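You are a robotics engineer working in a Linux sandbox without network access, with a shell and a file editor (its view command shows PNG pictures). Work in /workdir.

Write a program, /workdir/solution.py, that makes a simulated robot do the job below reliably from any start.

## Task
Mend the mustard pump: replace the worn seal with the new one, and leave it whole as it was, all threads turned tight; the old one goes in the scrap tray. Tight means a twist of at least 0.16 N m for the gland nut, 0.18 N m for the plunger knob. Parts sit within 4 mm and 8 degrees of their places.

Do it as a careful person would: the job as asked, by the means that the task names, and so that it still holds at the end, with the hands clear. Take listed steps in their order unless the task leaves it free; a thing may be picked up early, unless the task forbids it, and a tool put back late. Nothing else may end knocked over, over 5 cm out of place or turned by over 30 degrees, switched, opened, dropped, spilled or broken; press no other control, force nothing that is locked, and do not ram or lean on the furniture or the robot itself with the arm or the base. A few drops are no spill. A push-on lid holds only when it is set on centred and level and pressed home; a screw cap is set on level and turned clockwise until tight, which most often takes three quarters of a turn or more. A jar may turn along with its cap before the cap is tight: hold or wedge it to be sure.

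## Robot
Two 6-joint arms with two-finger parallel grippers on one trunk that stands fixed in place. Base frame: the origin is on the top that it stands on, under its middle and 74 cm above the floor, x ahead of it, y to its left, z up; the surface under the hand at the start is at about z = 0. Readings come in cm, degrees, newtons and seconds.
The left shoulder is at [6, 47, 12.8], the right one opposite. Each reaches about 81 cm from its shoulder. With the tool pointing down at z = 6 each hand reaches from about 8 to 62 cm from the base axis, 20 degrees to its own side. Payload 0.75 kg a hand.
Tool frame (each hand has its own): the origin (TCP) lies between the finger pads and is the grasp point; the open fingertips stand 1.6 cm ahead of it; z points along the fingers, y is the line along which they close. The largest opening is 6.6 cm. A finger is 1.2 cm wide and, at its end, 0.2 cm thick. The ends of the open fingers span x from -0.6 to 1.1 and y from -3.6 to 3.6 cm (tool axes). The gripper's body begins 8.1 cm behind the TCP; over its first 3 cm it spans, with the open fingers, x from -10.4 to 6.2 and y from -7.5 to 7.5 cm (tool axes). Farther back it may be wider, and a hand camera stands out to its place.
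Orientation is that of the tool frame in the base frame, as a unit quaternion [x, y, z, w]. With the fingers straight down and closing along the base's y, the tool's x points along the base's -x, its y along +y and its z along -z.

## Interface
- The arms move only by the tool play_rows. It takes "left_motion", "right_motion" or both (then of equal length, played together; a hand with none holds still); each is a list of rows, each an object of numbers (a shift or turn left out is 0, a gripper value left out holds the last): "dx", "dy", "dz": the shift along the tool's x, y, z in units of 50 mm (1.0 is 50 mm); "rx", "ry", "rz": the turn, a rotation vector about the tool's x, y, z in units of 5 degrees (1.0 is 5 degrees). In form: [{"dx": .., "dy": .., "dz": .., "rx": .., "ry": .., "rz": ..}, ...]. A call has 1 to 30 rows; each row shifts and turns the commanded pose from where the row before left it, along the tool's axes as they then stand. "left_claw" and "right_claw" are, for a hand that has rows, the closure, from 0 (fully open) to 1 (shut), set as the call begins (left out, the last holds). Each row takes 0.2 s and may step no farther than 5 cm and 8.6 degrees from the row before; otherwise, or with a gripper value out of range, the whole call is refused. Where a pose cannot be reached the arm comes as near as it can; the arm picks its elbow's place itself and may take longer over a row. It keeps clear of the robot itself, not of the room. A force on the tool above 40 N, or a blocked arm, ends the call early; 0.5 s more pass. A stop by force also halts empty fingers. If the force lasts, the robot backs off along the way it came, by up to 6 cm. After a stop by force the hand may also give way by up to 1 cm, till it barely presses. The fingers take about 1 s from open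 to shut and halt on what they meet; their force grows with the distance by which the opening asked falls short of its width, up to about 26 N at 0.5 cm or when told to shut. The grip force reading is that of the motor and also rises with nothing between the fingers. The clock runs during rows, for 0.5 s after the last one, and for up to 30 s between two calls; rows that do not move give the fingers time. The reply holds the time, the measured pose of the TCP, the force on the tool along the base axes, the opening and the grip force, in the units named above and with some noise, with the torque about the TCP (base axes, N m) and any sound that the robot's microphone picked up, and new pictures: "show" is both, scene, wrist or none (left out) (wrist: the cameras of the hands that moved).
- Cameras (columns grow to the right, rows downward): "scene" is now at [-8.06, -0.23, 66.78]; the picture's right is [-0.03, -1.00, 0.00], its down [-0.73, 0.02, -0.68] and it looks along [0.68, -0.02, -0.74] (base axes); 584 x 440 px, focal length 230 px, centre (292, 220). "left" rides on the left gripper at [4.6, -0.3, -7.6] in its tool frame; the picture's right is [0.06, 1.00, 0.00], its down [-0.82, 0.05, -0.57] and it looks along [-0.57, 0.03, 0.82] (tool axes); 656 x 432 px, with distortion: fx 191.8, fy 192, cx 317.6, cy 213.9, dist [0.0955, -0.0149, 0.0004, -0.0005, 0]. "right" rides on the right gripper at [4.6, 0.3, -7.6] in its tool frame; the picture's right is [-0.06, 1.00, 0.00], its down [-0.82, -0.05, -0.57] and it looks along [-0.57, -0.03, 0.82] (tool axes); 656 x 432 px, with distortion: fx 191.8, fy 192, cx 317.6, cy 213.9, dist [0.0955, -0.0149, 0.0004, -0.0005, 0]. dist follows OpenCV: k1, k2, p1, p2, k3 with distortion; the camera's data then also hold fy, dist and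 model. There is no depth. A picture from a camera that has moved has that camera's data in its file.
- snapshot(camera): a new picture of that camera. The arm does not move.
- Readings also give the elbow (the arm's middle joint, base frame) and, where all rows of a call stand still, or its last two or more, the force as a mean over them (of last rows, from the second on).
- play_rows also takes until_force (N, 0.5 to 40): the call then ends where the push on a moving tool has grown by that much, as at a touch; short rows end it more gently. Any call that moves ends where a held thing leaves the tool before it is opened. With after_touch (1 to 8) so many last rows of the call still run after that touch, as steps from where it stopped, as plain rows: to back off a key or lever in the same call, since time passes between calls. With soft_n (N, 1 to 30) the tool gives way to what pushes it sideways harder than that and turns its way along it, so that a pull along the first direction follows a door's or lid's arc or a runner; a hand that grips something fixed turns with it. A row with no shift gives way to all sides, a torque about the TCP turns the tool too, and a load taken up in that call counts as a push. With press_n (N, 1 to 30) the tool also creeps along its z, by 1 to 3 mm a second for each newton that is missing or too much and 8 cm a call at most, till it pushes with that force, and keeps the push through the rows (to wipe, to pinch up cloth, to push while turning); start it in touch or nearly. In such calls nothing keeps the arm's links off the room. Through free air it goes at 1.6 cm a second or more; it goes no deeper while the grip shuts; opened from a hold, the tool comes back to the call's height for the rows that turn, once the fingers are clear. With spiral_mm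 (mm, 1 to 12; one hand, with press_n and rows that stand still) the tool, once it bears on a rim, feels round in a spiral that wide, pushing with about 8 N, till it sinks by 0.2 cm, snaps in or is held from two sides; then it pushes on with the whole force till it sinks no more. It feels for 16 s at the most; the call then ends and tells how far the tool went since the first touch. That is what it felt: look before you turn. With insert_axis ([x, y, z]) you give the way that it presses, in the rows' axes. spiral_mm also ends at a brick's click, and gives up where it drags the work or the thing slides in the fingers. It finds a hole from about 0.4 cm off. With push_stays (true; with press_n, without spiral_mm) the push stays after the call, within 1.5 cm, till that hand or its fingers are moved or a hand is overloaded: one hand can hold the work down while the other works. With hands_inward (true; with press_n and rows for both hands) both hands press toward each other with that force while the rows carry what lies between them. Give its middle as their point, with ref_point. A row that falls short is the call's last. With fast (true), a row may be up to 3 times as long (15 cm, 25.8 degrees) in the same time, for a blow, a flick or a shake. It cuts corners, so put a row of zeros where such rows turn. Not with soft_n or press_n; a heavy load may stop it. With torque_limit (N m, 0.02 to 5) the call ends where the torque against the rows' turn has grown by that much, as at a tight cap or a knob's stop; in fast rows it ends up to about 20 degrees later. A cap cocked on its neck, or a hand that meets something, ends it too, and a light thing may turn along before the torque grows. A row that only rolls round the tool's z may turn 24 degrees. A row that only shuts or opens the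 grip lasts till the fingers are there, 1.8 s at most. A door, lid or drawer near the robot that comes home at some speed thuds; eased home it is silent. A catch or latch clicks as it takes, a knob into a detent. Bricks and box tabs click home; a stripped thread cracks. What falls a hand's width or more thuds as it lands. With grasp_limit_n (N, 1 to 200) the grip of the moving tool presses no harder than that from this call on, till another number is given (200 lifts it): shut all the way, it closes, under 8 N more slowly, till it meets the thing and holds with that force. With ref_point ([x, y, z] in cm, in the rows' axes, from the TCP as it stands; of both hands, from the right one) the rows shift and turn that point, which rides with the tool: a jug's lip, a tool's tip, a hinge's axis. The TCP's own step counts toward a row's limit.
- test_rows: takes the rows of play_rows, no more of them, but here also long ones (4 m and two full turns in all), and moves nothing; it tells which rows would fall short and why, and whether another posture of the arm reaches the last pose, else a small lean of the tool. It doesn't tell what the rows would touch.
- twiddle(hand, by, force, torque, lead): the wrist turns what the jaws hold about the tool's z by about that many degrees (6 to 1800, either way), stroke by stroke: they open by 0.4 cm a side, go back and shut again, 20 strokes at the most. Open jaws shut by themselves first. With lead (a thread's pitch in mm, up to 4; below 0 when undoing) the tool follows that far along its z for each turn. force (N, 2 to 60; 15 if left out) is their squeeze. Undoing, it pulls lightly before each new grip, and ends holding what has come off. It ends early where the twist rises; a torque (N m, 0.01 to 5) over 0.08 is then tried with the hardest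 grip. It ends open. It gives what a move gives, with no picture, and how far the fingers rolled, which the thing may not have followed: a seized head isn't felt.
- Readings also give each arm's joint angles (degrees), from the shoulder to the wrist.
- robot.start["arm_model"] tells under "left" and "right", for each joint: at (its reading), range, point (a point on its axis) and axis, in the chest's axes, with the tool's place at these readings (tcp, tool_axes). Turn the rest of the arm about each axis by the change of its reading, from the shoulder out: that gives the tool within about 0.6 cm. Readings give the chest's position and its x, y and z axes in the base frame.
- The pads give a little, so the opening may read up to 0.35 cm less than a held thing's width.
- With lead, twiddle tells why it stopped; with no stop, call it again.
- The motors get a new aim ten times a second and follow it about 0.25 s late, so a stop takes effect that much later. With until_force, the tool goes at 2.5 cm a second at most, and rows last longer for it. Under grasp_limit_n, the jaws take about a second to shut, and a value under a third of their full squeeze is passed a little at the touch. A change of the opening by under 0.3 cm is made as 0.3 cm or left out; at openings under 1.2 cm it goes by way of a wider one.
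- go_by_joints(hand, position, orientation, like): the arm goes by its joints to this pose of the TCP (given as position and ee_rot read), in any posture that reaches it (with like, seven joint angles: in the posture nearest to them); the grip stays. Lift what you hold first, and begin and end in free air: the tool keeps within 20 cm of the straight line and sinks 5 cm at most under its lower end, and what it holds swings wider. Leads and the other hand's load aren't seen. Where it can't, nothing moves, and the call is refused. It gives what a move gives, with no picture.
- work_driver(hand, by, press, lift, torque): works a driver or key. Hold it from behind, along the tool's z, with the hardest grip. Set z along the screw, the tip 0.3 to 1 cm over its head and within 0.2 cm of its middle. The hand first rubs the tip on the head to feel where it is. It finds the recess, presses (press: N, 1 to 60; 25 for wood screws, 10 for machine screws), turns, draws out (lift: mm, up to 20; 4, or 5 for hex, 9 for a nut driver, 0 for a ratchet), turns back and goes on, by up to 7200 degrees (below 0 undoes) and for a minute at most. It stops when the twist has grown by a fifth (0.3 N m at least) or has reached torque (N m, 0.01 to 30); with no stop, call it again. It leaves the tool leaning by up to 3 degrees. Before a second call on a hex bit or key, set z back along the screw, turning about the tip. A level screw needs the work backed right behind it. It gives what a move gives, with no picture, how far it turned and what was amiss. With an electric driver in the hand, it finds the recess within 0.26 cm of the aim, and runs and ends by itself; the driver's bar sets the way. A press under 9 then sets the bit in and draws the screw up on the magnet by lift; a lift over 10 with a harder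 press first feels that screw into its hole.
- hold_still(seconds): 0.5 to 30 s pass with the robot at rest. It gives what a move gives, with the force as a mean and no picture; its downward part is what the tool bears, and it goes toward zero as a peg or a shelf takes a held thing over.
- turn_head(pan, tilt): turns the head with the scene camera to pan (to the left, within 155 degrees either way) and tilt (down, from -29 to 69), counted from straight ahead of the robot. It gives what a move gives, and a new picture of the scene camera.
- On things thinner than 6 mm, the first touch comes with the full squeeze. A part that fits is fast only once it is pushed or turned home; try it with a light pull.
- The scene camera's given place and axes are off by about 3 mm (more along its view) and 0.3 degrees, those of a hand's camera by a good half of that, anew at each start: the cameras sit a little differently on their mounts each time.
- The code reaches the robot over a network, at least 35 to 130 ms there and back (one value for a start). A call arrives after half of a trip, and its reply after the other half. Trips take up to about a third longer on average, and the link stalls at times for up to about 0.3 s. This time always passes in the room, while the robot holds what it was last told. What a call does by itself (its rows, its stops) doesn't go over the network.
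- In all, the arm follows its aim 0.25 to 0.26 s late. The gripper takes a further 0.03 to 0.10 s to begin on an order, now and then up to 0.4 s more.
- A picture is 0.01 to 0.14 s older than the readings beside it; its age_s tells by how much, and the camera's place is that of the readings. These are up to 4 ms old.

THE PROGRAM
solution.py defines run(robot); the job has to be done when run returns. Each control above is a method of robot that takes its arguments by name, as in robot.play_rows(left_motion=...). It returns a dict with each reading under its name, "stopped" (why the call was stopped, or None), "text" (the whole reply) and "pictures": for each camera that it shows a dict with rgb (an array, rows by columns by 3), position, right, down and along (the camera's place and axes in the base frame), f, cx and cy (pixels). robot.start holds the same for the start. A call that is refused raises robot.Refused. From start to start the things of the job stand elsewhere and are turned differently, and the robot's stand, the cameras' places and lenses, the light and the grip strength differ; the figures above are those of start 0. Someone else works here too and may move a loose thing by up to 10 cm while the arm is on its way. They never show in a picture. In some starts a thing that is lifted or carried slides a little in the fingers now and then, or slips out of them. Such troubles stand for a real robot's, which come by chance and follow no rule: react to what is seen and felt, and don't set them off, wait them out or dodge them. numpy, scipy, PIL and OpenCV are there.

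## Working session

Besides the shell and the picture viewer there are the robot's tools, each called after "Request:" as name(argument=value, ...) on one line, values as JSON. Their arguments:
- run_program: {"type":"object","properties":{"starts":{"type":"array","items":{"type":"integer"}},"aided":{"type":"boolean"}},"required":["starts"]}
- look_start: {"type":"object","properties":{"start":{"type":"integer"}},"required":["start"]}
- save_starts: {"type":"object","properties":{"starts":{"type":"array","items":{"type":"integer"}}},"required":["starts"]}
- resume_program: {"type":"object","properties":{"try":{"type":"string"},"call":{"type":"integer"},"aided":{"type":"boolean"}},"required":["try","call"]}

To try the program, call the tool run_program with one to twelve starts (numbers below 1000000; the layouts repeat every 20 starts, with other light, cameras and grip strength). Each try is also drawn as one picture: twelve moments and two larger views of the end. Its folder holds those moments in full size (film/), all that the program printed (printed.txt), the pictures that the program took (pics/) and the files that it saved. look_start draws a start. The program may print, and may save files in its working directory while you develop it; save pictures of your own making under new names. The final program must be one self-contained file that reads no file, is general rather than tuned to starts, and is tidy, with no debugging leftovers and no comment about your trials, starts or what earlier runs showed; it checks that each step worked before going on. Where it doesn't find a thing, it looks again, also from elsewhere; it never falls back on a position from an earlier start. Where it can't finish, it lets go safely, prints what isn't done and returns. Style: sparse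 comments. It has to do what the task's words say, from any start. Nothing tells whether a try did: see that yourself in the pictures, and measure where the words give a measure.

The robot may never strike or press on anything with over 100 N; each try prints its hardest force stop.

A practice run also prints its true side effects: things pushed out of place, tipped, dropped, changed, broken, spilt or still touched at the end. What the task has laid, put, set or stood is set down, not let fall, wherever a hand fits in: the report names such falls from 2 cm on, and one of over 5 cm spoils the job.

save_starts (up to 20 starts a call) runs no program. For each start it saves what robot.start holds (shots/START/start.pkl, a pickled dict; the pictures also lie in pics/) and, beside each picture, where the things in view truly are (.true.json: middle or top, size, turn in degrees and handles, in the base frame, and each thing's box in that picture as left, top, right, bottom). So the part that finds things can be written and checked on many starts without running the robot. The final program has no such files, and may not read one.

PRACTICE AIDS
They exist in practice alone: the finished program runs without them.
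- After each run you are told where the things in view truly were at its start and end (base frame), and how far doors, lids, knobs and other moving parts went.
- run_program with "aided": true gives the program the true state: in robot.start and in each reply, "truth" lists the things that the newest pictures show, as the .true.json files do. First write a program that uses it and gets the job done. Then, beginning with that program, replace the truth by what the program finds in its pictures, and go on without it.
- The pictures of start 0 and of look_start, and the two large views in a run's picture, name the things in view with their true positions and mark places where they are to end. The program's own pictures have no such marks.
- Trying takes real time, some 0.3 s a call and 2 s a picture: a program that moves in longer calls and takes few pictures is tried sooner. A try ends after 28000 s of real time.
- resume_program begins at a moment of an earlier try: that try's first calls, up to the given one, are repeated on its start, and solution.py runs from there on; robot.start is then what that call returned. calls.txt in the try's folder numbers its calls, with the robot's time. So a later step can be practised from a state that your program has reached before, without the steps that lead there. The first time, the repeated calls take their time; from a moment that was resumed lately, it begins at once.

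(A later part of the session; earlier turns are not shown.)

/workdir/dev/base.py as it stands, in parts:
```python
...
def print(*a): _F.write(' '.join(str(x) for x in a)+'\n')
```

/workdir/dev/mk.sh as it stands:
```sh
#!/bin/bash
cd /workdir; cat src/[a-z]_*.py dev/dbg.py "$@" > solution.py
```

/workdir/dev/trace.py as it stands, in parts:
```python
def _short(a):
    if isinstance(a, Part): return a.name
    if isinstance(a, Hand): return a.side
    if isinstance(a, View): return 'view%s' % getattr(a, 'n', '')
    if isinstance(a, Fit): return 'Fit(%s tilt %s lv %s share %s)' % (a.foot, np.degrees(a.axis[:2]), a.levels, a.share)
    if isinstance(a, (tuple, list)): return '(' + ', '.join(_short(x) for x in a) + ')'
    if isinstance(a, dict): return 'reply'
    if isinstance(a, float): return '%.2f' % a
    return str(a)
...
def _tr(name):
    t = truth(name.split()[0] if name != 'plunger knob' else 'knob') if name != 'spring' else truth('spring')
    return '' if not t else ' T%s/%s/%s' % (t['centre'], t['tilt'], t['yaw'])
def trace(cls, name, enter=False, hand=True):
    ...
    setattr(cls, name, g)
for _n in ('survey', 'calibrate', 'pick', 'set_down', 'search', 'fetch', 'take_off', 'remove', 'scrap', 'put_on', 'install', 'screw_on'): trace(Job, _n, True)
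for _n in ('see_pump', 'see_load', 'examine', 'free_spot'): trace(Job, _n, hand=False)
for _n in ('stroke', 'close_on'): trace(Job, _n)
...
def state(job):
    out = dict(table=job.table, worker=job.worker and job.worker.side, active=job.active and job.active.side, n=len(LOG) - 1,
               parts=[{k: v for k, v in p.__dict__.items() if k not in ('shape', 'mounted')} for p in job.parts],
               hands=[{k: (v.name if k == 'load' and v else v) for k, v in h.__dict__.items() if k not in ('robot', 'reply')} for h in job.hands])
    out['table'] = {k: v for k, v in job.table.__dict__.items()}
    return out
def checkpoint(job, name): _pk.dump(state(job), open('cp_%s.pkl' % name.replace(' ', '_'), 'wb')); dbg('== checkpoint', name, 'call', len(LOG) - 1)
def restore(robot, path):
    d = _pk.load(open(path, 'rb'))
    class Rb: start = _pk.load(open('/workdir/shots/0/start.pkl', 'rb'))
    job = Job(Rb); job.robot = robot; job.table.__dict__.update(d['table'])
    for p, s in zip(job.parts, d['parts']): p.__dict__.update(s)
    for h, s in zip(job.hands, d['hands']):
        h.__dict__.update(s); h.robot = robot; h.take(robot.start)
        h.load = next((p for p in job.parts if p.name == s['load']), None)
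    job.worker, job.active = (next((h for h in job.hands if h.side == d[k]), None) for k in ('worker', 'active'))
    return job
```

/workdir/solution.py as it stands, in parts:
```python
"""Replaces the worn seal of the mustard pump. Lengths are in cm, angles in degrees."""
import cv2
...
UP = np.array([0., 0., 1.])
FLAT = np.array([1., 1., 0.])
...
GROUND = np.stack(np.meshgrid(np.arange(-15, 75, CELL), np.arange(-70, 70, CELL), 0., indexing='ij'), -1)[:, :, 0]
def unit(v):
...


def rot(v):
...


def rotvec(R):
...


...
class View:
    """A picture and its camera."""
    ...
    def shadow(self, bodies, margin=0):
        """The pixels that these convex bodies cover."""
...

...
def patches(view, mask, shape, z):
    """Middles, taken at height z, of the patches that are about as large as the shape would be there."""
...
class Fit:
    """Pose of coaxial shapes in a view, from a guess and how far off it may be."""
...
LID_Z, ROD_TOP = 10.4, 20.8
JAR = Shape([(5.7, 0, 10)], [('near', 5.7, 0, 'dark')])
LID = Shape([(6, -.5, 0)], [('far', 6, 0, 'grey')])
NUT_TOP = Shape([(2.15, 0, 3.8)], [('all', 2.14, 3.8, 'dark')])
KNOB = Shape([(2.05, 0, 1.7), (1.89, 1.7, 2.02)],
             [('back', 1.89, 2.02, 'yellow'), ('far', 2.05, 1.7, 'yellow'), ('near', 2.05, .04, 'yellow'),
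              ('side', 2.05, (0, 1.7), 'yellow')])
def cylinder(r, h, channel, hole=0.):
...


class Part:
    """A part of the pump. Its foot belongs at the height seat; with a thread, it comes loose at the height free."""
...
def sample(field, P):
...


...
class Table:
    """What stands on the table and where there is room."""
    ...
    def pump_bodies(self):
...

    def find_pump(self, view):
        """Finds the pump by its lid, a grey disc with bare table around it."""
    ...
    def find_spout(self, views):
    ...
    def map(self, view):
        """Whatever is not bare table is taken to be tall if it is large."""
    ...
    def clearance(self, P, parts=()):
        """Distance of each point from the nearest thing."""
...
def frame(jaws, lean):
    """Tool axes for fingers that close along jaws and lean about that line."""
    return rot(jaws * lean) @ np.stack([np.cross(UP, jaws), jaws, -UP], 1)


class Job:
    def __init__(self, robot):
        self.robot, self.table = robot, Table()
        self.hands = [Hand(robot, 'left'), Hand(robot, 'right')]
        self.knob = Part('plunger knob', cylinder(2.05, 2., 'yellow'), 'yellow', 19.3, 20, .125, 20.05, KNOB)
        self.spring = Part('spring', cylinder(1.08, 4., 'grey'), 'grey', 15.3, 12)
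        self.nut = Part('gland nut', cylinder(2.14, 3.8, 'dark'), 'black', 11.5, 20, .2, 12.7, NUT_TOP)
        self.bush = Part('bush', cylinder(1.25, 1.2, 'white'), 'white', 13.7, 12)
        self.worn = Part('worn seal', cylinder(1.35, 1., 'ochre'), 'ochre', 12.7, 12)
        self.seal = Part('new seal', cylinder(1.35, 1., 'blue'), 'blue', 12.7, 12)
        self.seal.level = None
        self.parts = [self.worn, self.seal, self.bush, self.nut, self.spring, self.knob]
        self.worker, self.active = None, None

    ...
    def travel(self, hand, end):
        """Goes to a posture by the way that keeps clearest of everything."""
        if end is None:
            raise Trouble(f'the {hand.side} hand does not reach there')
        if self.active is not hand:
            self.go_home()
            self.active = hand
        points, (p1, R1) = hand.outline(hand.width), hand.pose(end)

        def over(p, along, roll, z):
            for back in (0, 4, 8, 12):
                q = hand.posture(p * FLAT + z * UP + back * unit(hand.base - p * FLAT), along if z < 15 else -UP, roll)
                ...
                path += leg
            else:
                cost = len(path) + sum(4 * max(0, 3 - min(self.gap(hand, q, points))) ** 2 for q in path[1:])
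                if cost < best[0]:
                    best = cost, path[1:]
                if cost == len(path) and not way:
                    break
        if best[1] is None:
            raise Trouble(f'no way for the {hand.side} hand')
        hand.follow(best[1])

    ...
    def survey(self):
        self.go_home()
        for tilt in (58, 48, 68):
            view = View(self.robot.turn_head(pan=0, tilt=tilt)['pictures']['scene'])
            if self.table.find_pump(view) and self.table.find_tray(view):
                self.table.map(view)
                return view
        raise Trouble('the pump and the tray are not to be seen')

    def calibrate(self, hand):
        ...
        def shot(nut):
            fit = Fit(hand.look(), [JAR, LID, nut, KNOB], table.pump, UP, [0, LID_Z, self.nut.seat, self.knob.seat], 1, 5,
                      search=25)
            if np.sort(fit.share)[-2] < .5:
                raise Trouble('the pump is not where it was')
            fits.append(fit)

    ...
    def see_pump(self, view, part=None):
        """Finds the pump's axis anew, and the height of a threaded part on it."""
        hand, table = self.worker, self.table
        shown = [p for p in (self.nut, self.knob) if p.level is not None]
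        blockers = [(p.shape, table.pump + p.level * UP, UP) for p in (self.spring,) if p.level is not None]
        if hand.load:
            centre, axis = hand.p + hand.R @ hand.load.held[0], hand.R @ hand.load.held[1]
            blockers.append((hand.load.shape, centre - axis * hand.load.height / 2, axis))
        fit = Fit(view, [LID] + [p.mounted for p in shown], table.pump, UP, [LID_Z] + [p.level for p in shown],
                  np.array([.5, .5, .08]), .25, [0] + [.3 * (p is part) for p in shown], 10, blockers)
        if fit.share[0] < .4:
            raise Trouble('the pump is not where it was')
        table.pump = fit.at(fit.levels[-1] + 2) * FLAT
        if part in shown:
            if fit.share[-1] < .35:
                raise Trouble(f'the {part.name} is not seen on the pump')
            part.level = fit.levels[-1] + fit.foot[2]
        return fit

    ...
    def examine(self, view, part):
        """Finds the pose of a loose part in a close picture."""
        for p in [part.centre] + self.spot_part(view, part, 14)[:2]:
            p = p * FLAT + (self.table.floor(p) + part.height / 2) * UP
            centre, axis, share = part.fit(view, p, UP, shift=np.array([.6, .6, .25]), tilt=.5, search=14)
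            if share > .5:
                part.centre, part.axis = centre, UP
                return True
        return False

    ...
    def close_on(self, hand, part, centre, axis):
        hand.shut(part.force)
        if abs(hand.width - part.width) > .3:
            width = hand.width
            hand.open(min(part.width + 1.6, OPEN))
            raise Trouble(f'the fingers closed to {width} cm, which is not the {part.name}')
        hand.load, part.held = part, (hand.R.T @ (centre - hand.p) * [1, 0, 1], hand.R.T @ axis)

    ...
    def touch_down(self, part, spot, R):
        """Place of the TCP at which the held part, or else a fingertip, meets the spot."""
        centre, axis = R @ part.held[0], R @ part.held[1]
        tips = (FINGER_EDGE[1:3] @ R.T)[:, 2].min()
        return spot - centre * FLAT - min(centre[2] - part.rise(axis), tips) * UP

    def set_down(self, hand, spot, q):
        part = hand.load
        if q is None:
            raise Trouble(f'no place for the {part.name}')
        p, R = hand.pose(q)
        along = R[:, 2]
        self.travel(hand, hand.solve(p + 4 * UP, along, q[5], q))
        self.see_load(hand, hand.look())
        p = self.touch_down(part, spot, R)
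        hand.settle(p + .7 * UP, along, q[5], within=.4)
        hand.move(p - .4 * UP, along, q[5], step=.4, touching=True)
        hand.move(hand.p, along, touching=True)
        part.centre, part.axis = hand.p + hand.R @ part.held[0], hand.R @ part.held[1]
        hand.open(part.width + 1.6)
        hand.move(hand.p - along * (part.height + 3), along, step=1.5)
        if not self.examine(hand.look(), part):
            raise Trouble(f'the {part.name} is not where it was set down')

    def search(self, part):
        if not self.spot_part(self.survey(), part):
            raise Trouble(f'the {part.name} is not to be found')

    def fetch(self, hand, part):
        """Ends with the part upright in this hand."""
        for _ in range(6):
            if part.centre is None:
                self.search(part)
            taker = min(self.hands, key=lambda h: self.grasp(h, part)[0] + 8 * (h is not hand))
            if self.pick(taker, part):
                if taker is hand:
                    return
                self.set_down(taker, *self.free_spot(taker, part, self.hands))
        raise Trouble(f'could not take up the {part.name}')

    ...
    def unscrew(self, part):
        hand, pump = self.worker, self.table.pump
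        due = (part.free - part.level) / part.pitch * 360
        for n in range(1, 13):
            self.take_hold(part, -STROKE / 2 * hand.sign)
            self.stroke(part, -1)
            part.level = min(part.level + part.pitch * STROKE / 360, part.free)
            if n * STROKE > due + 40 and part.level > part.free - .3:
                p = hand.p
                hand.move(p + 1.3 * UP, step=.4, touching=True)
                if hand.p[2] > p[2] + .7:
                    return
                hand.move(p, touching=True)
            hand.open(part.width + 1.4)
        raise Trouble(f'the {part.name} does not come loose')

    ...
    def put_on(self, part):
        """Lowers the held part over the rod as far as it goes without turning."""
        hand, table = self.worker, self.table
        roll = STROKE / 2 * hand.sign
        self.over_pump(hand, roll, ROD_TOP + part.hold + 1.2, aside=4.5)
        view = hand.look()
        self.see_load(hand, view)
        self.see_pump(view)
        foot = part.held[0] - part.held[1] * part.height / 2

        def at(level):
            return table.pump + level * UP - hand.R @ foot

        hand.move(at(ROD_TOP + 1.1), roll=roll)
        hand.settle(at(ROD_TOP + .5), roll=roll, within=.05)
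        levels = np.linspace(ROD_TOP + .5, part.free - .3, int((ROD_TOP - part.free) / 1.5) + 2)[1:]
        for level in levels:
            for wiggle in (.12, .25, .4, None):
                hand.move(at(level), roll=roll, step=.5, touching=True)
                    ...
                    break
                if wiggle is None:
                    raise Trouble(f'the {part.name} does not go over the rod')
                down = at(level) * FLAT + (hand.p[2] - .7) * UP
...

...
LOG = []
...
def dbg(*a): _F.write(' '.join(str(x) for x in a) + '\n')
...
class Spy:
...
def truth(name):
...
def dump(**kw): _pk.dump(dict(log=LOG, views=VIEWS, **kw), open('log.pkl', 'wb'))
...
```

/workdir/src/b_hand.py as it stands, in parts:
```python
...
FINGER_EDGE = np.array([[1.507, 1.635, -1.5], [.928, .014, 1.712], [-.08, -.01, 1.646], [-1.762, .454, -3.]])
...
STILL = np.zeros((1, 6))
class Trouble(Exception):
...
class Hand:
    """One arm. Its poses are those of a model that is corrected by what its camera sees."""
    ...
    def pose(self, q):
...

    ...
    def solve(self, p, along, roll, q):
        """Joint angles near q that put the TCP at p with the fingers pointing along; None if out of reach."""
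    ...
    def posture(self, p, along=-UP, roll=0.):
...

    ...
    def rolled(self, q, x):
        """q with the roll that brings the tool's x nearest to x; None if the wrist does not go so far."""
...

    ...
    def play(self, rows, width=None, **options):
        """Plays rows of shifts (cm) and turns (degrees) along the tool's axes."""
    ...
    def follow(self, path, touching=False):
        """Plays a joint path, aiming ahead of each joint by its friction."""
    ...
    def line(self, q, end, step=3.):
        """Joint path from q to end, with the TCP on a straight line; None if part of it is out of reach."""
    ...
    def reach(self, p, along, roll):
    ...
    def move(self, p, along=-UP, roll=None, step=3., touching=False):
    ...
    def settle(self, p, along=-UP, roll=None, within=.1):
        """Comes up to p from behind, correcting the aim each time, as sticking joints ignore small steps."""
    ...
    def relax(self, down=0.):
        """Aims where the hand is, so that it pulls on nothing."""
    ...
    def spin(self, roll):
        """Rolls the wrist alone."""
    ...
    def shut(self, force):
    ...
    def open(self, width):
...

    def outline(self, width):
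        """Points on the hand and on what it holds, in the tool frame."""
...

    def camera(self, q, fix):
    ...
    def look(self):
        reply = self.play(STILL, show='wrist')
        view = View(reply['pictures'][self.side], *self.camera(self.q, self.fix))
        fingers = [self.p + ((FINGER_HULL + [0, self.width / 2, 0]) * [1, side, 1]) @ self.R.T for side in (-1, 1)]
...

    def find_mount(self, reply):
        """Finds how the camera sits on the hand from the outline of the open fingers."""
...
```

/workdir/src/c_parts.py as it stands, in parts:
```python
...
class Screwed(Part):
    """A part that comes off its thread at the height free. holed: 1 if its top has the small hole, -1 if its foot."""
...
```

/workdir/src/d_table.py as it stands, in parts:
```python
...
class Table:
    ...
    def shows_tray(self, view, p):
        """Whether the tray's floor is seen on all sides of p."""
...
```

```bash
cd /workdir && cat > src/e_job.py <<'E'
ABOVE_ROD = ROD_TOP + 2.8
STROKE = 320
HARDEST = 200
LEANS = (0, 20, -25, 38, -52)  # leaning farther, the gripper's body would meet the table


def heading(degrees):
    return rot(degrees * UP)[:, 0]


def frame(jaws, lean):
    """Tool axes for fingers that close along jaws and lean about that line."""
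    return rot(jaws * lean) @ np.stack([np.cross(UP, jaws), jaws, -UP], 1)


def tip_depth(R):
    return -(FINGER_EDGE[1:3] @ R.T)[:, 2].min()


class Job:
    def __init__(self, robot):
        self.robot, self.table = robot, Table()
        self.hands = [Hand(robot, 'left'), Hand(robot, 'right')]
        self.knob = Screwed('plunger knob', KNOB, 'yellow', 19.3, 20.05, .125, .18, -1, KNOB_TOP)
        self.spring = Part('spring', cylinder(1.08, 4., 'grey'), 'grey', 15.3)
        self.nut = Screwed('gland nut', cylinder(2.14, 3.8, 'dark'), 'black', 11.5, 12.7, .2, .16, 1, NUT_TOP)
        self.bush = Part('bush', cylinder(1.25, 1.2, 'white'), 'white', 13.7)
        self.worn = Part('worn seal', cylinder(1.35, 1., 'ochre'), 'ochre', 12.7)
        self.seal = Part('new seal', cylinder(1.35, 1., 'blue'), 'blue', 12.7)
        self.seal.level = None
        self.parts = [self.worn, self.seal, self.bush, self.nut, self.spring, self.knob]
        self.worker, self.active = None, None

    # Getting about

    def other(self, hand):
        return self.hands[hand is self.hands[0]]

    def crowding(self, hand, q, points, ignore=None, floor=False):
        """A cost for how near these points of the hand come to things."""
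        p, R = hand.pose(q)
        P = p + points @ R.T
        gaps = self.table.clearance(P, [part for part in self.parts if part not in (ignore, hand.load)])
        if floor:
            gaps = np.minimum(gaps, P[:, 2])
        return .5 * np.sqrt((np.maximum(0, 3 - gaps) ** 4).sum()) + 40 * max(0, -gaps.min())

    def travel(self, hand, end):
        """Goes to a posture by the way that keeps clearest of everything."""
        if end is None:
            raise Trouble(f'the {hand.side} hand does not reach there')
        if self.active is not hand:
            self.go_home()
            self.active = hand
        points, (p1, R1) = hand.outline(hand.width), hand.pose(end)

        def over(p, along, roll, z):
            for back in (0, 4, 8, 12):
                q = hand.posture(p * FLAT + z * UP + back * unit(hand.base - p * FLAT), along if z < 15 else -UP, roll)
                if q is not None:
                    return q

        ways = [[]]
        for z in (9, 16, 24):
            first = [over(hand.p, hand.R[:, 2], hand.q[5], z)] if z > hand.p[2] + 1 else []
            last = [over(p1, R1[:, 2], end[5], z)] if z > p1[2] + 1 else []
            ways += [first + last] + [first, last] * bool(first and last)
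        ways += [[over(p1, R1[:, 2], end[5], hand.p[2])], [over(hand.p, hand.R[:, 2], hand.q[5], p1[2])]]
        best = np.inf, None
        for way in ways:
            path = [hand.q]
            for q in way + [end]:
                leg = q is not None and hand.line(path[-1], q)
                if not leg:
                    break
                path += leg
            else:
                cost = len(path) + 4 * sum(self.crowding(hand, q, points, floor=True) for q in path[1:])
                if cost < best[0]:
                    best = cost, path[1:]
                if cost == len(path) and not way:
                    break
        if best[1] is None:
            raise Trouble(f'no way for the {hand.side} hand')
        hand.follow(best[1])

    def home(self, hand):
        return hand.posture(hand.base + [20, 0, 33])

    def go_home(self):
        hand = self.active
        if hand:
            self.travel(hand, self.home(hand))
            self.active = None

    def over_pump(self, roll, z=ABOVE_ROD, aside=0.):
        hand = self.worker
        q = hand.posture(self.table.pump + z * UP, roll=roll)
        if q is not None and aside:
            q = hand.posture(self.table.pump + z * UP - aside * hand.pose(q)[1][:, 0], roll=roll)
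        self.travel(hand, q)

    def facing(self, hand, offset):
        """Posture at this offset from the pump, on the hand's own side, with its camera toward the pump."""
        offset = np.array(offset) * [1, hand.sign, 1]
        for off in (0, 15, -15):
            q = hand.rolled(hand.posture(self.table.pump + offset), rot(off * UP) @ offset)
            if q is not None:
                return q

    def choose(self, hand, part, options):
        """Cost and posture of the best of these options (cost, TCP, axes), given reach and room."""
        points, best = hand.outline(part.width + 1.6), (np.inf, None)
        for cost, p, R in sorted(options, key=lambda option: option[0]):
            if cost >= best[0]:
                break
            q = hand.rolled(hand.posture(p, R[:, 2]), R[:, 0])
            if q is not None and hand.solve(p - 7 * R[:, 2], R[:, 2], q[5], q) is not None:
                change = abs(q - hand.q)[3:].sum()
                cost += self.crowding(hand, q, points, part) + change / 200 + min(change, 30) / 40
                if cost < best[0]:
                    best = cost, q
        return best

    # Looking

    def survey(self):
        self.go_home()
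        for tilt in (58, 48, 68):
            view = View(self.robot.turn_head(pan=0, tilt=tilt)['pictures']['scene'])
            if self.table.find_pump(view) and self.table.tray.find(view):
                self.table.board.find(view)
                self.table.map(view)
                return view
        raise Trouble('the pump and the tray are not to be seen')

    def see_whole_pump(self, nut, slide=0.):
        fit = Fit(self.active.look(), [JAR, LID, nut, KNOB_TOP], self.table.pump, UP,
                  [0, LID_Z, self.nut.seat, self.knob.seat], 1, 5, np.array([0, 0, slide, slide]), 25)
        if np.sort(fit.share)[-2] < .5:
            raise Trouble('the pump is not where it was')
        return fit

    def calibrate(self, hand):
        table, fits = self.table, []
        hand.fix = np.zeros(12)
        for offset in ((-6, 22, 26), (-6, 21, 12)) + ((-12, 14, 20),) * (hand is not self.worker):
            self.travel(hand, self.facing(hand, offset))
            fits.append(self.see_whole_pump(self.nut.shape))
        if hand is self.worker:
            for roll in (-120, 0, 120):
                self.over_pump(roll, 25)
                fits.append(self.see_whole_pump(NUT_TOP))
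        foot = hand.calibrate(fits, table.pump)
        if hand is self.worker:
            table.pump = foot
            for fit in fits:
                fit.view.R, fit.view.t = hand.camera(fit.view.q, hand.fix)
            table.find_spout([fit.view for fit in fits])

    def prepare(self):
        for hand in self.hands:
            found = hand.find_mount(self.robot.start)
            hand.follow(hand.line(hand.q, self.home(hand), 4))
            if not found:
                hand.find_mount(hand.play(STILL, show='wrist'))

    def take_stock(self):
        self.spot_part(self.survey(), self.seal)
        self.worker = min(self.hands, key=lambda hand: np.linalg.norm(hand.base - self.table.pump))
        self.calibrate(self.other(self.worker))
        self.calibrate(self.worker)

    def see_pump(self, view, part=None):
        """Finds the pump's axis anew, and the height of a threaded part on it."""
        hand, table = self.worker, self.table
        shown = [p for p in (self.nut, self.knob) if p.level is not None]
        blockers = [(p.shape, table.pump + p.level * UP, UP) for p in (self.spring,) if p.level is not None]
        if hand.load:
            centre, axis = hand.load_pose()
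            blockers.append((hand.load.shape, centre - axis * hand.load.height / 2, axis))
        for search in (10, 25):
            fit = Fit(view, [LID] + [p.from_above for p in shown], table.pump, UP, [LID_Z] + [p.level for p in shown],
                      np.array([.5, .5, .08]), .25, [0] + [.3 * (p is part) for p in shown], search, blockers)
            if fit.share[0] > .55 and fit.share[-1] > .35:
                break
        if fit.share[0] < .4:
            raise Trouble('the pump is not where it was')
        table.pump = fit.at(fit.levels[-1] + 2) * FLAT
        if part in shown:
            if fit.share[-1] < .35:
                raise Trouble(f'the {part.name} is not seen on the pump')
            part.level = fit.levels[-1] + fit.foot[2]
        return fit

    def see_load(self, hand, view):
        """Finds how the part sits in the fingers, in which it may have slid or turned."""
        part, (centre, axis), best = hand.load, hand.load_pose(), .45
        for turn in (0, 12, -12, 24, -24, 40, -40):
            c, a, share = part.fit(view, centre, rot(turn * hand.R[:, 1]) @ axis, shift=.3, tilt=4, search=14)
            c, a = hand.R.T @ (c - hand.p), hand.R.T @ a
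            score = share - abs(turn) / 400
            if score > best and abs(c[1]) < .25:
                best, part.held = score, (c, unit(a * [1, 0, 1]))
            if best > .9:
                break
        return best

    def spot_part(self, view, part, within=200.):
        """Places where a picture shows something like the part, the nearest to its last place first."""
        table = self.table
        known = [p.points(p.centre, p.axis, .7) for p in self.parts if p is not part and p.level is None and p.centre is not None]
        mask, (jar, *rest) = view.mask(part.colour), table.pump_bodies()
        mask = mask & ~view.shadow(known + rest, 1)
        places = [p for p in patches(view, mask & ~view.shadow([jar], 1), part.shape, part.height / 2) if sample(table.tall, p) > -1]
        places += [p for p in patches(view, mask, part.shape, LID_Z + part.height / 2) if table.floor(p) == LID_Z]
        if part.centre is not None:
            places.sort(key=lambda p: np.linalg.norm((p - part.centre) * FLAT))
            places = [p for p in places if np.linalg.norm((p - part.centre) * FLAT) < within]
        elif places:
            part.centre = places[0]
        return places

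    def examine(self, view, part):
        """Finds the pose of a loose part in a close picture."""
        for p in [part.centre] + self.spot_part(view, part, 14)[:2]:
            if part.locate(view, p, self.table.floor(p) if p[2] > 8 else self.table.floor(p) % LID_Z):
                return True
        return False

    def viewpoints(self):
        yield self.survey()
        for hand in (self.worker, self.other(self.worker)):
            for offset in ((-6, 22, 26), (11, 13, 22), (-13, 8, 22), (0, 40, 24)):
                q = self.facing(hand, offset)
                if q is not None:
                    self.travel(hand, q)
                    yield hand.look()
        self.go_home()
        for pan in (40, -40):
            yield View(self.robot.turn_head(pan=pan, tilt=55)['pictures']['scene'])

    # Picking up and setting down

    def grasp(self, hand, part):
        """The best posture for taking a loose part, and its cost; one that is not upright is taken so that it can be stood up."""
        floor, options = part.centre[2] - part.rise(part.axis), []
        across = np.cross(UP, part.axis)
        for jaws in [unit(across), -unit(across)] if across.any() else [heading(turn) for turn in range(0, 360, 20)]:
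            for lean in LEANS:
                R = frame(jaws, lean)
                slant = part.slant(R.T @ part.axis)
                p = part.centre - R @ [.3, 0, part.hold - part.height / 2]
                p[2] = max(p[2], floor + .2 + tip_depth(R))
                beyond = abs(slant - np.clip(slant, min(LEANS), max(LEANS)))
                options.append((8 * (abs(slant) > 7) + .4 * beyond + abs(lean) / 30, p, R))
        return self.choose(hand, part, options)

    def hover(self, user, part):
        """Brings the best placed hand over the part and looks at it; the posture for taking it, or None."""
        for n in range(5):
            plans = [(cost + 8 * (hand is not user), hand, q) for hand in self.hands for cost, q in [self.grasp(hand, part)]]
            cost, hand, q = min(plans, key=lambda plan: plan[0])
            if cost > 250:
                return None
            p, R = hand.pose(q)
            over = p - R[:, 2] * (2 * part.rise(part.axis) + 3)
            if n and np.linalg.norm(hand.p - over) < 2.5 and np.linalg.norm(rotvec(R.T @ hand.R)) < 15:
                return q
            self.travel(hand, hand.solve(over, R[:, 2], q[5], q))
            if abs(hand.width - part.width - 1.6) > .3:
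                hand.open(part.width + 1.6)
            if not self.examine(hand.look(), part):
                return None

    def find(self, user, part):
        """Like hover, but looks about if the part is not in its last place."""
        last = part.centre
        q = None if last is None else self.hover(user, part)
        if q is not None:
            return q
        tried = []
        for view in self.viewpoints():
            part.centre = last
            for place in self.spot_part(view, part)[:3]:
                if sum(np.linalg.norm(place - p) < 2 for p in tried) < 2:
                    tried.append(place)
                    part.centre, part.axis = place, UP
                    q = self.hover(user, part)
                    if q is not None:
                        return q
        part.centre = last
        if last is not None and np.linalg.norm((last - self.table.pump) * FLAT) < 6:
            part.level = part.free
        raise Trouble(f'the {part.name} is not to be found')

    def close_on(self, hand, part, centre, axis, force):
        hand.shut(force)
        if abs(hand.width - part.width) > .35:
            width = hand.width
            hand.open(part.width + 1.6)
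            raise Trouble(f'the fingers closed to {width} cm, which is not the {part.name}')
        hand.load, hand.grip = part, hand.width
        part.held = hand.R.T @ (centre - hand.p) * [1, 0, 1], unit(hand.R.T @ axis * [1, 0, 1])

    def pick(self, user, part):
        q = self.find(user, part)
        hand = self.active
        p, R = hand.pose(q)
        along = R[:, 2]
        hand.move(p - along * (2 * part.rise(part.axis) + .3), along, q[5])
        hand.settle(p, along, q[5], within=.15)
        self.close_on(hand, part, part.centre, part.axis, part.force)
        hand.move(hand.p + 4 * UP, along, step=1.5)
        return hand

    def free_spots(self, part, users):
        """Costs and places of bare table that all these hands reach."""
        table, P = self.table, GROUND[::3, ::3].reshape(-1, 3)
        from_pump = np.linalg.norm(P - table.pump, axis=1)
        cost = 4 * np.maximum(0, 5 - sample(table.bare, P)) ** 2 + .3 * np.maximum(0, 13 - sample(table.tall, P)) ** 2
        cost += np.maximum(0, 16 - from_pump) ** 2 * .4 + .15 * from_pump
        for user in users:
            out = np.linalg.norm(P - user.base, axis=1)
            cost += np.maximum(0, abs(out - 38) - 12) ** 2 * .15 + 100 * (out > 57)
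        for p in self.parts:
            if p is not part and p.level is None and p.centre is not None:
                cost += 2 * np.maximum(0, 9 - np.linalg.norm(P - p.centre * FLAT, axis=1)) ** 2
        return [(cost[i], P[i]) for i in np.argsort(cost)[:40:2]]

    def touch_down(self, part, spot, R):
        """Place of the TCP at which the held part, or else a fingertip, meets the spot."""
        centre, axis = R @ part.held[0], R @ part.held[1]
        return spot - centre * FLAT + max(part.rise(axis) - centre[2], tip_depth(R)) * UP

    def stance(self, hand, spots):
        """The best posture for setting the held part on one of these spots: upright, or else a quarter turn nearer to that."""
        part, options = hand.load, []
        slant = part.slant(part.held[1])
        for quarters in range(-2, 3):
            ideal = slant - 90 * quarters
            for lean in {0, np.clip(ideal, min(LEANS), max(LEANS)), np.clip(ideal, -25, 20)}:
                off = (lean - ideal) / (6 if quarters or part.height > 3 else 14)
                for turn in range(0, 360, 30) if abs(off) < 3 else ():
                    R = frame(heading(turn), lean)
                    options += [(cost + 15 * abs(quarters) + off ** 2 + abs(lean) / 15, self.touch_down(part, spot, R), R)
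                                for cost, spot in spots]
        return self.choose(hand, part, options)[1]

    def set_down(self, hand, spots):
        part = hand.load
        for _ in range(3):
            q, slant = self.stance(hand, spots), part.slant(part.held[1])
            if q is None:
                raise Trouble(f'no place for the {part.name}')
            p, R = hand.pose(q)
            along = R[:, 2]
            spot = min((s for _, s in spots), key=lambda s: np.linalg.norm(self.touch_down(part, s, R) - p))
            self.travel(hand, hand.solve(p + 4 * UP, along, q[5], q))
            view = hand.look()
            self.see_load(hand, view)
            if abs(part.slant(part.held[1]) - slant) < 7:
                break
        p = self.touch_down(part, spot, R)
        hand.settle(p + .7 * UP, along, q[5], within=.4)
        hand.move(p - .3 * UP, along, q[5], step=.4, touching=True)
        hand.relax()
        part.centre, axis = hand.load_pose()
        part.axis = unit(axis * FLAT) if abs(axis[2]) < .4 else UP * np.sign(axis[2])
        hand.open(part.width + 1.6)
        hand.move(hand.p - along * (2 * part.rise(part.axis) + 3), along, step=1.5)
        view = hand.look()
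        if not self.examine(view, part):
            raise Trouble(f'the {part.name} is not where it was set down')
        return view

    def put_aside(self, hand, *users):
        self.set_down(hand, self.free_spots(hand.load, (hand,) + users))

    def fetch(self, user, part, upright=True):
        """Ends with the part in this hand."""
        for _ in range(7):
            hand = self.pick(user, part)
            if hand is user and (abs(part.slant(part.held[1])) < 8 or not upright):
                return
            self.put_aside(hand, user)
        raise Trouble(f'could not take up the {part.name}')

    # At the pump

    def on_axis(self, hand):
        return np.linalg.norm((hand.p - self.table.pump) * FLAT) < 1.5

    def take_hold(self, part, roll, force):
        hand, clear = self.worker, part.level + part.height + 2.2
        if not self.on_axis(hand):
            self.over_pump(roll, max(ABOVE_ROD, clear + .5))
        if not 1 < hand.width - part.width < 2:
            hand.open(part.width + 1.5)
        if abs(hand.q[5] - roll) > 5:
            hand.spin(roll)
        self.see_pump(hand.look(), part)
        if hand.p[2] > clear + 2:
            hand.move(self.table.pump + clear * UP, roll=roll)
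            self.see_pump(hand.look(), part)
        hand.settle(self.table.pump + (part.level + part.hold) * UP, roll=roll, within=.12)
        self.close_on(hand, part, self.table.pump + (part.level + part.height / 2) * UP, UP, force)

    def stroke(self, part, way, force, **options):
        """Takes hold of the part and turns it along its thread, clockwise for way = 1."""
        hand, turn = self.worker, way * STROKE / 14
        self.take_hold(part, way * STROKE / 2 * hand.sign, force)
        hand.relax(.3)
        return hand.play([[0, 0, part.pitch * turn / 360, 0, 0, turn]] * 14, **options)

    def unscrew(self, part):
        hand, lead = self.worker, part.pitch * STROKE / 360
        due = (part.free - part.level) / lead + .5
        for n in range(1, 14):
            self.stroke(part, -1, HARDEST)
            if n > due and part.level > part.free - 1.2 * part.pitch:
                p = hand.p
                hand.move(p + 1.3 * UP, step=.4, touching=True)
                if hand.p[2] > p[2] + .7:
                    return
                hand.move(p, touching=True)
            part.level = min(part.level + lead, part.free)
            hand.open(part.width + 1.4)
        raise Trouble(f'the {part.name} does not come loose')

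    def take_off(self, part):
        hand = self.worker
        if part.pitch:
            self.unscrew(part)
        else:
            self.take_hold(part, 0., part.force)
        part.level = None
        top = self.table.pump + (ROD_TOP + part.hold + 1.2) * UP
        hand.move(top, step=.8)
        if hand.p[2] < top[2] - .4:
            hand.settle(top, within=.3)

    def put_on(self, part):
        """Lowers the held part over the rod as far as it goes without turning."""
        hand, table = self.worker, self.table
        roll = STROKE / 2 * hand.sign
        self.over_pump(roll, ROD_TOP + part.hold + 1.5, aside=4.5)
        view = hand.look()
        self.see_load(hand, view)
        self.see_pump(view)
        centre, axis = part.held
        if abs(part.slant(axis)) > 9:
            raise Trouble(f'the {part.name} has turned in the fingers')
        foot = centre + axis * np.sign(axis[2]) * part.height / 2

        def at(level):
            return table.pump + level * UP - hand.R @ foot

        hand.move(at(ROD_TOP + 1.2), roll=roll)
        hand.settle(at(ROD_TOP + .5), roll=roll, within=.07)
        for level in np.linspace(ROD_TOP + .5, part.free - .3, int((ROD_TOP - part.free) / 1.5) + 2)[1:]:
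            for wiggle in (.12, .25, .4, None):
                hand.move(at(level), roll=roll, step=.5, touching=True)
                if hand.p[2] < at(max(level + .6, part.free + .3))[2]:
                    break
                if wiggle is None:
                    raise Trouble(f'the {part.name} does not go over the rod')
                down = at(level) * FLAT + (hand.p[2] - .7) * UP
                hand.follow([hand.reach(down + wiggle * heading(turn), -UP, roll) for turn in range(0, 400, 30)], True)
        part.level = part.free
        hand.relax()

    def tighten(self, part):
        """Turns on in small steps with the hardest grip; True if the twist, less friction, was enough."""
        hand, twists, snug = self.worker, [], None
        self.take_hold(part, 100 * hand.sign, HARDEST)
        hand.relax(.5)
        for _ in range(30):
            hand.play([[0, 0, 0, 0, 0, 3]] + [STILL[0]] * 2)
            twists.append(hand.twist)
            if snug is None and hand.twist > .15:
                snug = hand.q[5]
            if hand.twist > part.tight + .18 or snug is not None and abs(hand.q[5] - snug) > 26:
                break
        hand.open(part.width + 1.4)
        return max(twists) > part.tight + .12

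    def screw_on(self, part):
        hand = self.worker
        for _ in range(11):
            snug = self.stroke(part, 1, 12, torque_limit=.12)['stopped'] or hand.twist > .14
            part.level = max(part.level - part.pitch * STROKE / 360, part.seat)
            hand.open(part.width + 1.4)
            if snug and self.tighten(part):
                self.see_pump(hand.look(), part)
                if part.level < part.seat + .3:
                    return
                break
        if part.level > part.seat + .3:
            self.take_off(part)
        raise Trouble(f'the {part.name} does not go tight on its seat')

    # The steps of the job; each can be begun again after recover

    def remove(self, part):
        if part.level is not None:
            self.take_off(part)
        else:
            self.find(self.worker, part)
            if part.centre[2] > LID_Z:
                self.pick(self.worker, part)
        if self.active.load and part is not self.worn:
            self.put_aside(self.active)

    def scrap(self, part):
        tray = self.table.tray
        hand = min(self.hands, key=lambda h: np.linalg.norm(h.base - tray.middle))
        if part.level is not None:
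            self.take_off(part)
        if self.other(hand).load:
            self.put_aside(self.other(hand), hand)
        if not hand.load:
            self.fetch(hand, part, upright=False)
        view = self.set_down(hand, [(0, tray.middle + .4 * UP)])
        if not self.table.shows_tray(view, part.centre):
            raise Trouble(f'the {part.name} is not in the tray')

    def install(self, part):
        hand = self.worker
        if part.level is None:
            self.fetch(hand, part)
            self.put_on(part)
        elif not part.pitch:
            self.take_hold(part, 0., part.force)
        hand.open(part.width + 1.4)
        if part.pitch:
            self.screw_on(part)
        hand.move(self.table.pump + (ABOVE_ROD + 1) * UP, step=1.5)

    def recover(self):
        """Backs off, takes a new look at the table and sets down what is still held."""
        hand = self.active
        if hand:
            part, hand.grip = hand.load, None
            hand.play([STILL[0]] * 4)
            on_rod = hand is self.worker and self.on_axis(hand) and hand.p[2] < ROD_TOP + 2.6
            if part and on_rod and (part.level is not None or .5 < hand.width < part.width - .6):
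                part.level = part.level or part.free
                hand.open(part.width + 1.4)
            elif part and hand.width < .5:
                part.centre, part.axis = None if part.level else hand.p * FLAT, UP
                hand.open(part.width + 1.4)
            hand.grip = hand.load and hand.width
            rise = ABOVE_ROD + 1 - hand.p[2] if on_rod else min(4, 20 - hand.p[2])
            if rise > 0:
                hand.move(hand.p + rise * UP, hand.R[:, 2], step=1)
        self.survey()
        if hand and hand.load:
            self.put_aside(hand)

    def attempt(self, step, *parts):
        for tries_left in range(6, -1, -1):
            try:
                if tries_left < 6:
                    self.recover()
                return step(*parts)
            except (Trouble, self.robot.Refused) as trouble:
                if not tries_left:
                    raise
                print(f'Trying again: {trouble}')


E
python3 - <<'E'
p='/workdir/src/b_hand.py'; s=open(p).read()
s=s.replace('''    def outline(self, width):''','''    def load_pose(self):
        return self.p + self.R @ self.load.held[0], self.R @ self.load.held[1]

    def outline(self, width):''')
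open(p,'w').write(s)
p='/workdir/dev/trace.py'; s=open(p).read()
s=s.replace("('survey', 'calibrate', 'pick', 'set_down', 'search', 'fetch', 'take_off', 'remove', 'scrap', 'put_on', 'install', 'screw_on')","('survey', 'calibrate', 'pick', 'find', 'set_down', 'fetch', 'take_off', 'remove', 'scrap', 'put_on', 'install', 'screw_on', 'recover')")
s=s.replace("('see_pump', 'see_load', 'examine', 'free_spot')","('see_pump', 'see_load', 'examine', 'stance', 'hover', 'tighten')")
s=s.replace("    if isinstance(a, (tuple, list)): return","    if isinstance(a, list) and len(a) > 5: return '[%d]' % len(a)\n    if isinstance(a, (tuple, list)): return")
s=s.replace("if k not in ('shape', 'mounted')}","if k in ('level', 'centre', 'axis', 'held')}")
s=s.replace("out['table'] = {k: v for k, v in job.table.__dict__.items()}","out['table'] = {k: (v.__dict__ if isinstance(v, Plate) else v) for k, v in job.table.__dict__.items()}")
s=s.replace("job.table.__dict__.update(d['table'])\n","""T = d['table']
    if 'tray_axes' in T: T['tray'] = dict(middle=T['tray'], axes=T.pop('tray_axes'))
    for k, v in T.items():
        if isinstance(v, dict): getattr(job.table, k).__dict__.update(v)
        else: setattr(job.table, k, v)
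""")
s=s.replace("for p, s in zip(job.parts, d['parts']): p.__dict__.update(s)","for p, s in zip(job.parts, d['parts']): p.__dict__.update({k: s[k] for k in ('level', 'centre', 'axis', 'held')})")
open(p,'w').write(s)
E
cat > dev/y4.py <<'E'
def _loc(self, view, p, floor):
    t = truth('knob' if 'knob' in self.name else self.name.split()[0])
    self.centre = np.array(t['centre']) + OFF
    return True
Part.locate = _loc
OFF = np.array([-.5, -.35, 0])
def run(robot):
    global LEANS
    robot = Spy(robot); job = restore(robot, '/workdir/runs/023_start22/cp_4.pkl'); H = job.worker
    all_leans = LEANS; grasp, stance = Job.grasp, Job.stance
    def forced_pick(part, lean):
        global LEANS
        LEANS = (lean,)
        try: return job.pick(H, part)
        finally: LEANS = all_leans
    def forced_down(part, lean):
        part.slant = lambda axis: lean
        try: job.put_aside(H)
        finally: del part.slant
    def shots(part):
        for turn, z, lean in ((0, 4, 0), (70, 4, 0), (130, 5, 0), (200, 9, 0)):
            p = part.centre * FLAT + (2 * part.rise(part.axis) + z) * UP
            q = H.rolled(H.posture(p), heading(turn))
            if q is None: continue
            job.travel(H, q); H.look(); dbg('SHOT', len(LOG) - 1, part.name, part.axis, _tr(part.name))
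    try:
        for part, seq in ((job.knob, ((-52, 38), (38, -52))), (job.nut, ((38, -52), (-52, 38))), (job.spring, ((-52, 38),)), (job.bush, ((-52, 38),))):
            for a, b in seq:
                if abs(part.axis[2]) < .5:   # take it from the end that turns it farther over
                    s0 = part.slant; part.slant = lambda axis: Part.slant(part, -axis)
                    try: forced_pick(part, a)
                    finally: del part.slant
                else: forced_pick(part, a)
                forced_down(part, b); shots(part)
        checkpoint(job, 'lying')
        job.survey()
    except Trouble as e: print(e)
    finally: dump()
E
dev/mk.sh dev/trace.py dev/y4.py; python3 -c "import ast;ast.parse(open('solution.py').read())"; grep -n "checkpoint 4" runs/023_start22/dbg.txt; sed -n 186,192p runs/023_start22/calls.txt | cut -c1-200
```

```text
111:== checkpoint 4 call 188
186 332.3 s play_rows
187 333.5 s play_rows
188 334.3 s play_rows
189 341.2 s play_rows
190 342.4 s play_rows
191 343.3 s play_rows
192 344.2 s play_rows
```

Request:
resume_program(try="023_start22", call=188, aided=true)

```text
start 22: the program ran to its end; ended at 936 s after 231 calls; force stops 0; side effects: none; picture: runs/026_start22/film.png
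truly, at the start (base frame, cm): new seal middle [34.2, -11.4, 0.5], turned 93.0 degrees; return spring middle [29.5, 2.0, 17.3], turned -90.0 degrees; gland nut middle [29.5, 2.0, 13.4], turned -90.0 degrees; plunger knob middle [29.5, 2.0, 20.4], turned -90.0 degrees; scrap tray top [26.5, 30.0, 0.4], turned -90.0 degrees; mustard pump middle [27.3, 2.0, 10.4], turned -90.0 degrees; peg board middle [26.5, -22.0, 0.8], turned -90.0 degrees; scrap tray middle [26.5, 30.0, 1.3], turned -90.0 degrees
truly, at the end (base frame, cm): new seal middle [34.2, -11.4, 0.5], turned 93.0 degrees; guide bush middle [29.2, 17.0, 0.6], turned 67.0 degrees; return spring middle [15.8, 13.9, 2.0], turned 174.0 degrees; gland nut middle [49.9, 23.5, 1.9], turned -135.0 degrees; plunger knob middle [40.8, 23.1, 2.1], turned 151.0 degrees; worn seal middle [29.3, 1.8, 13.2], turned -86.0 degrees; scrap tray top [26.4, 30.1, 0.4], turned -90.0 degrees; mustard pump middle [27.1, 1.6, 10.4], turned -86.0 degrees; peg board middle [26.5, -22.0, 0.8], turned -90.0 degrees; leaflet middle [63.1, -29.5, 13.3], turned -85.0 degrees; scrap tray middle [26.4, 30.1, 1.3], turned -90.0 degrees
no way for the right hand
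```

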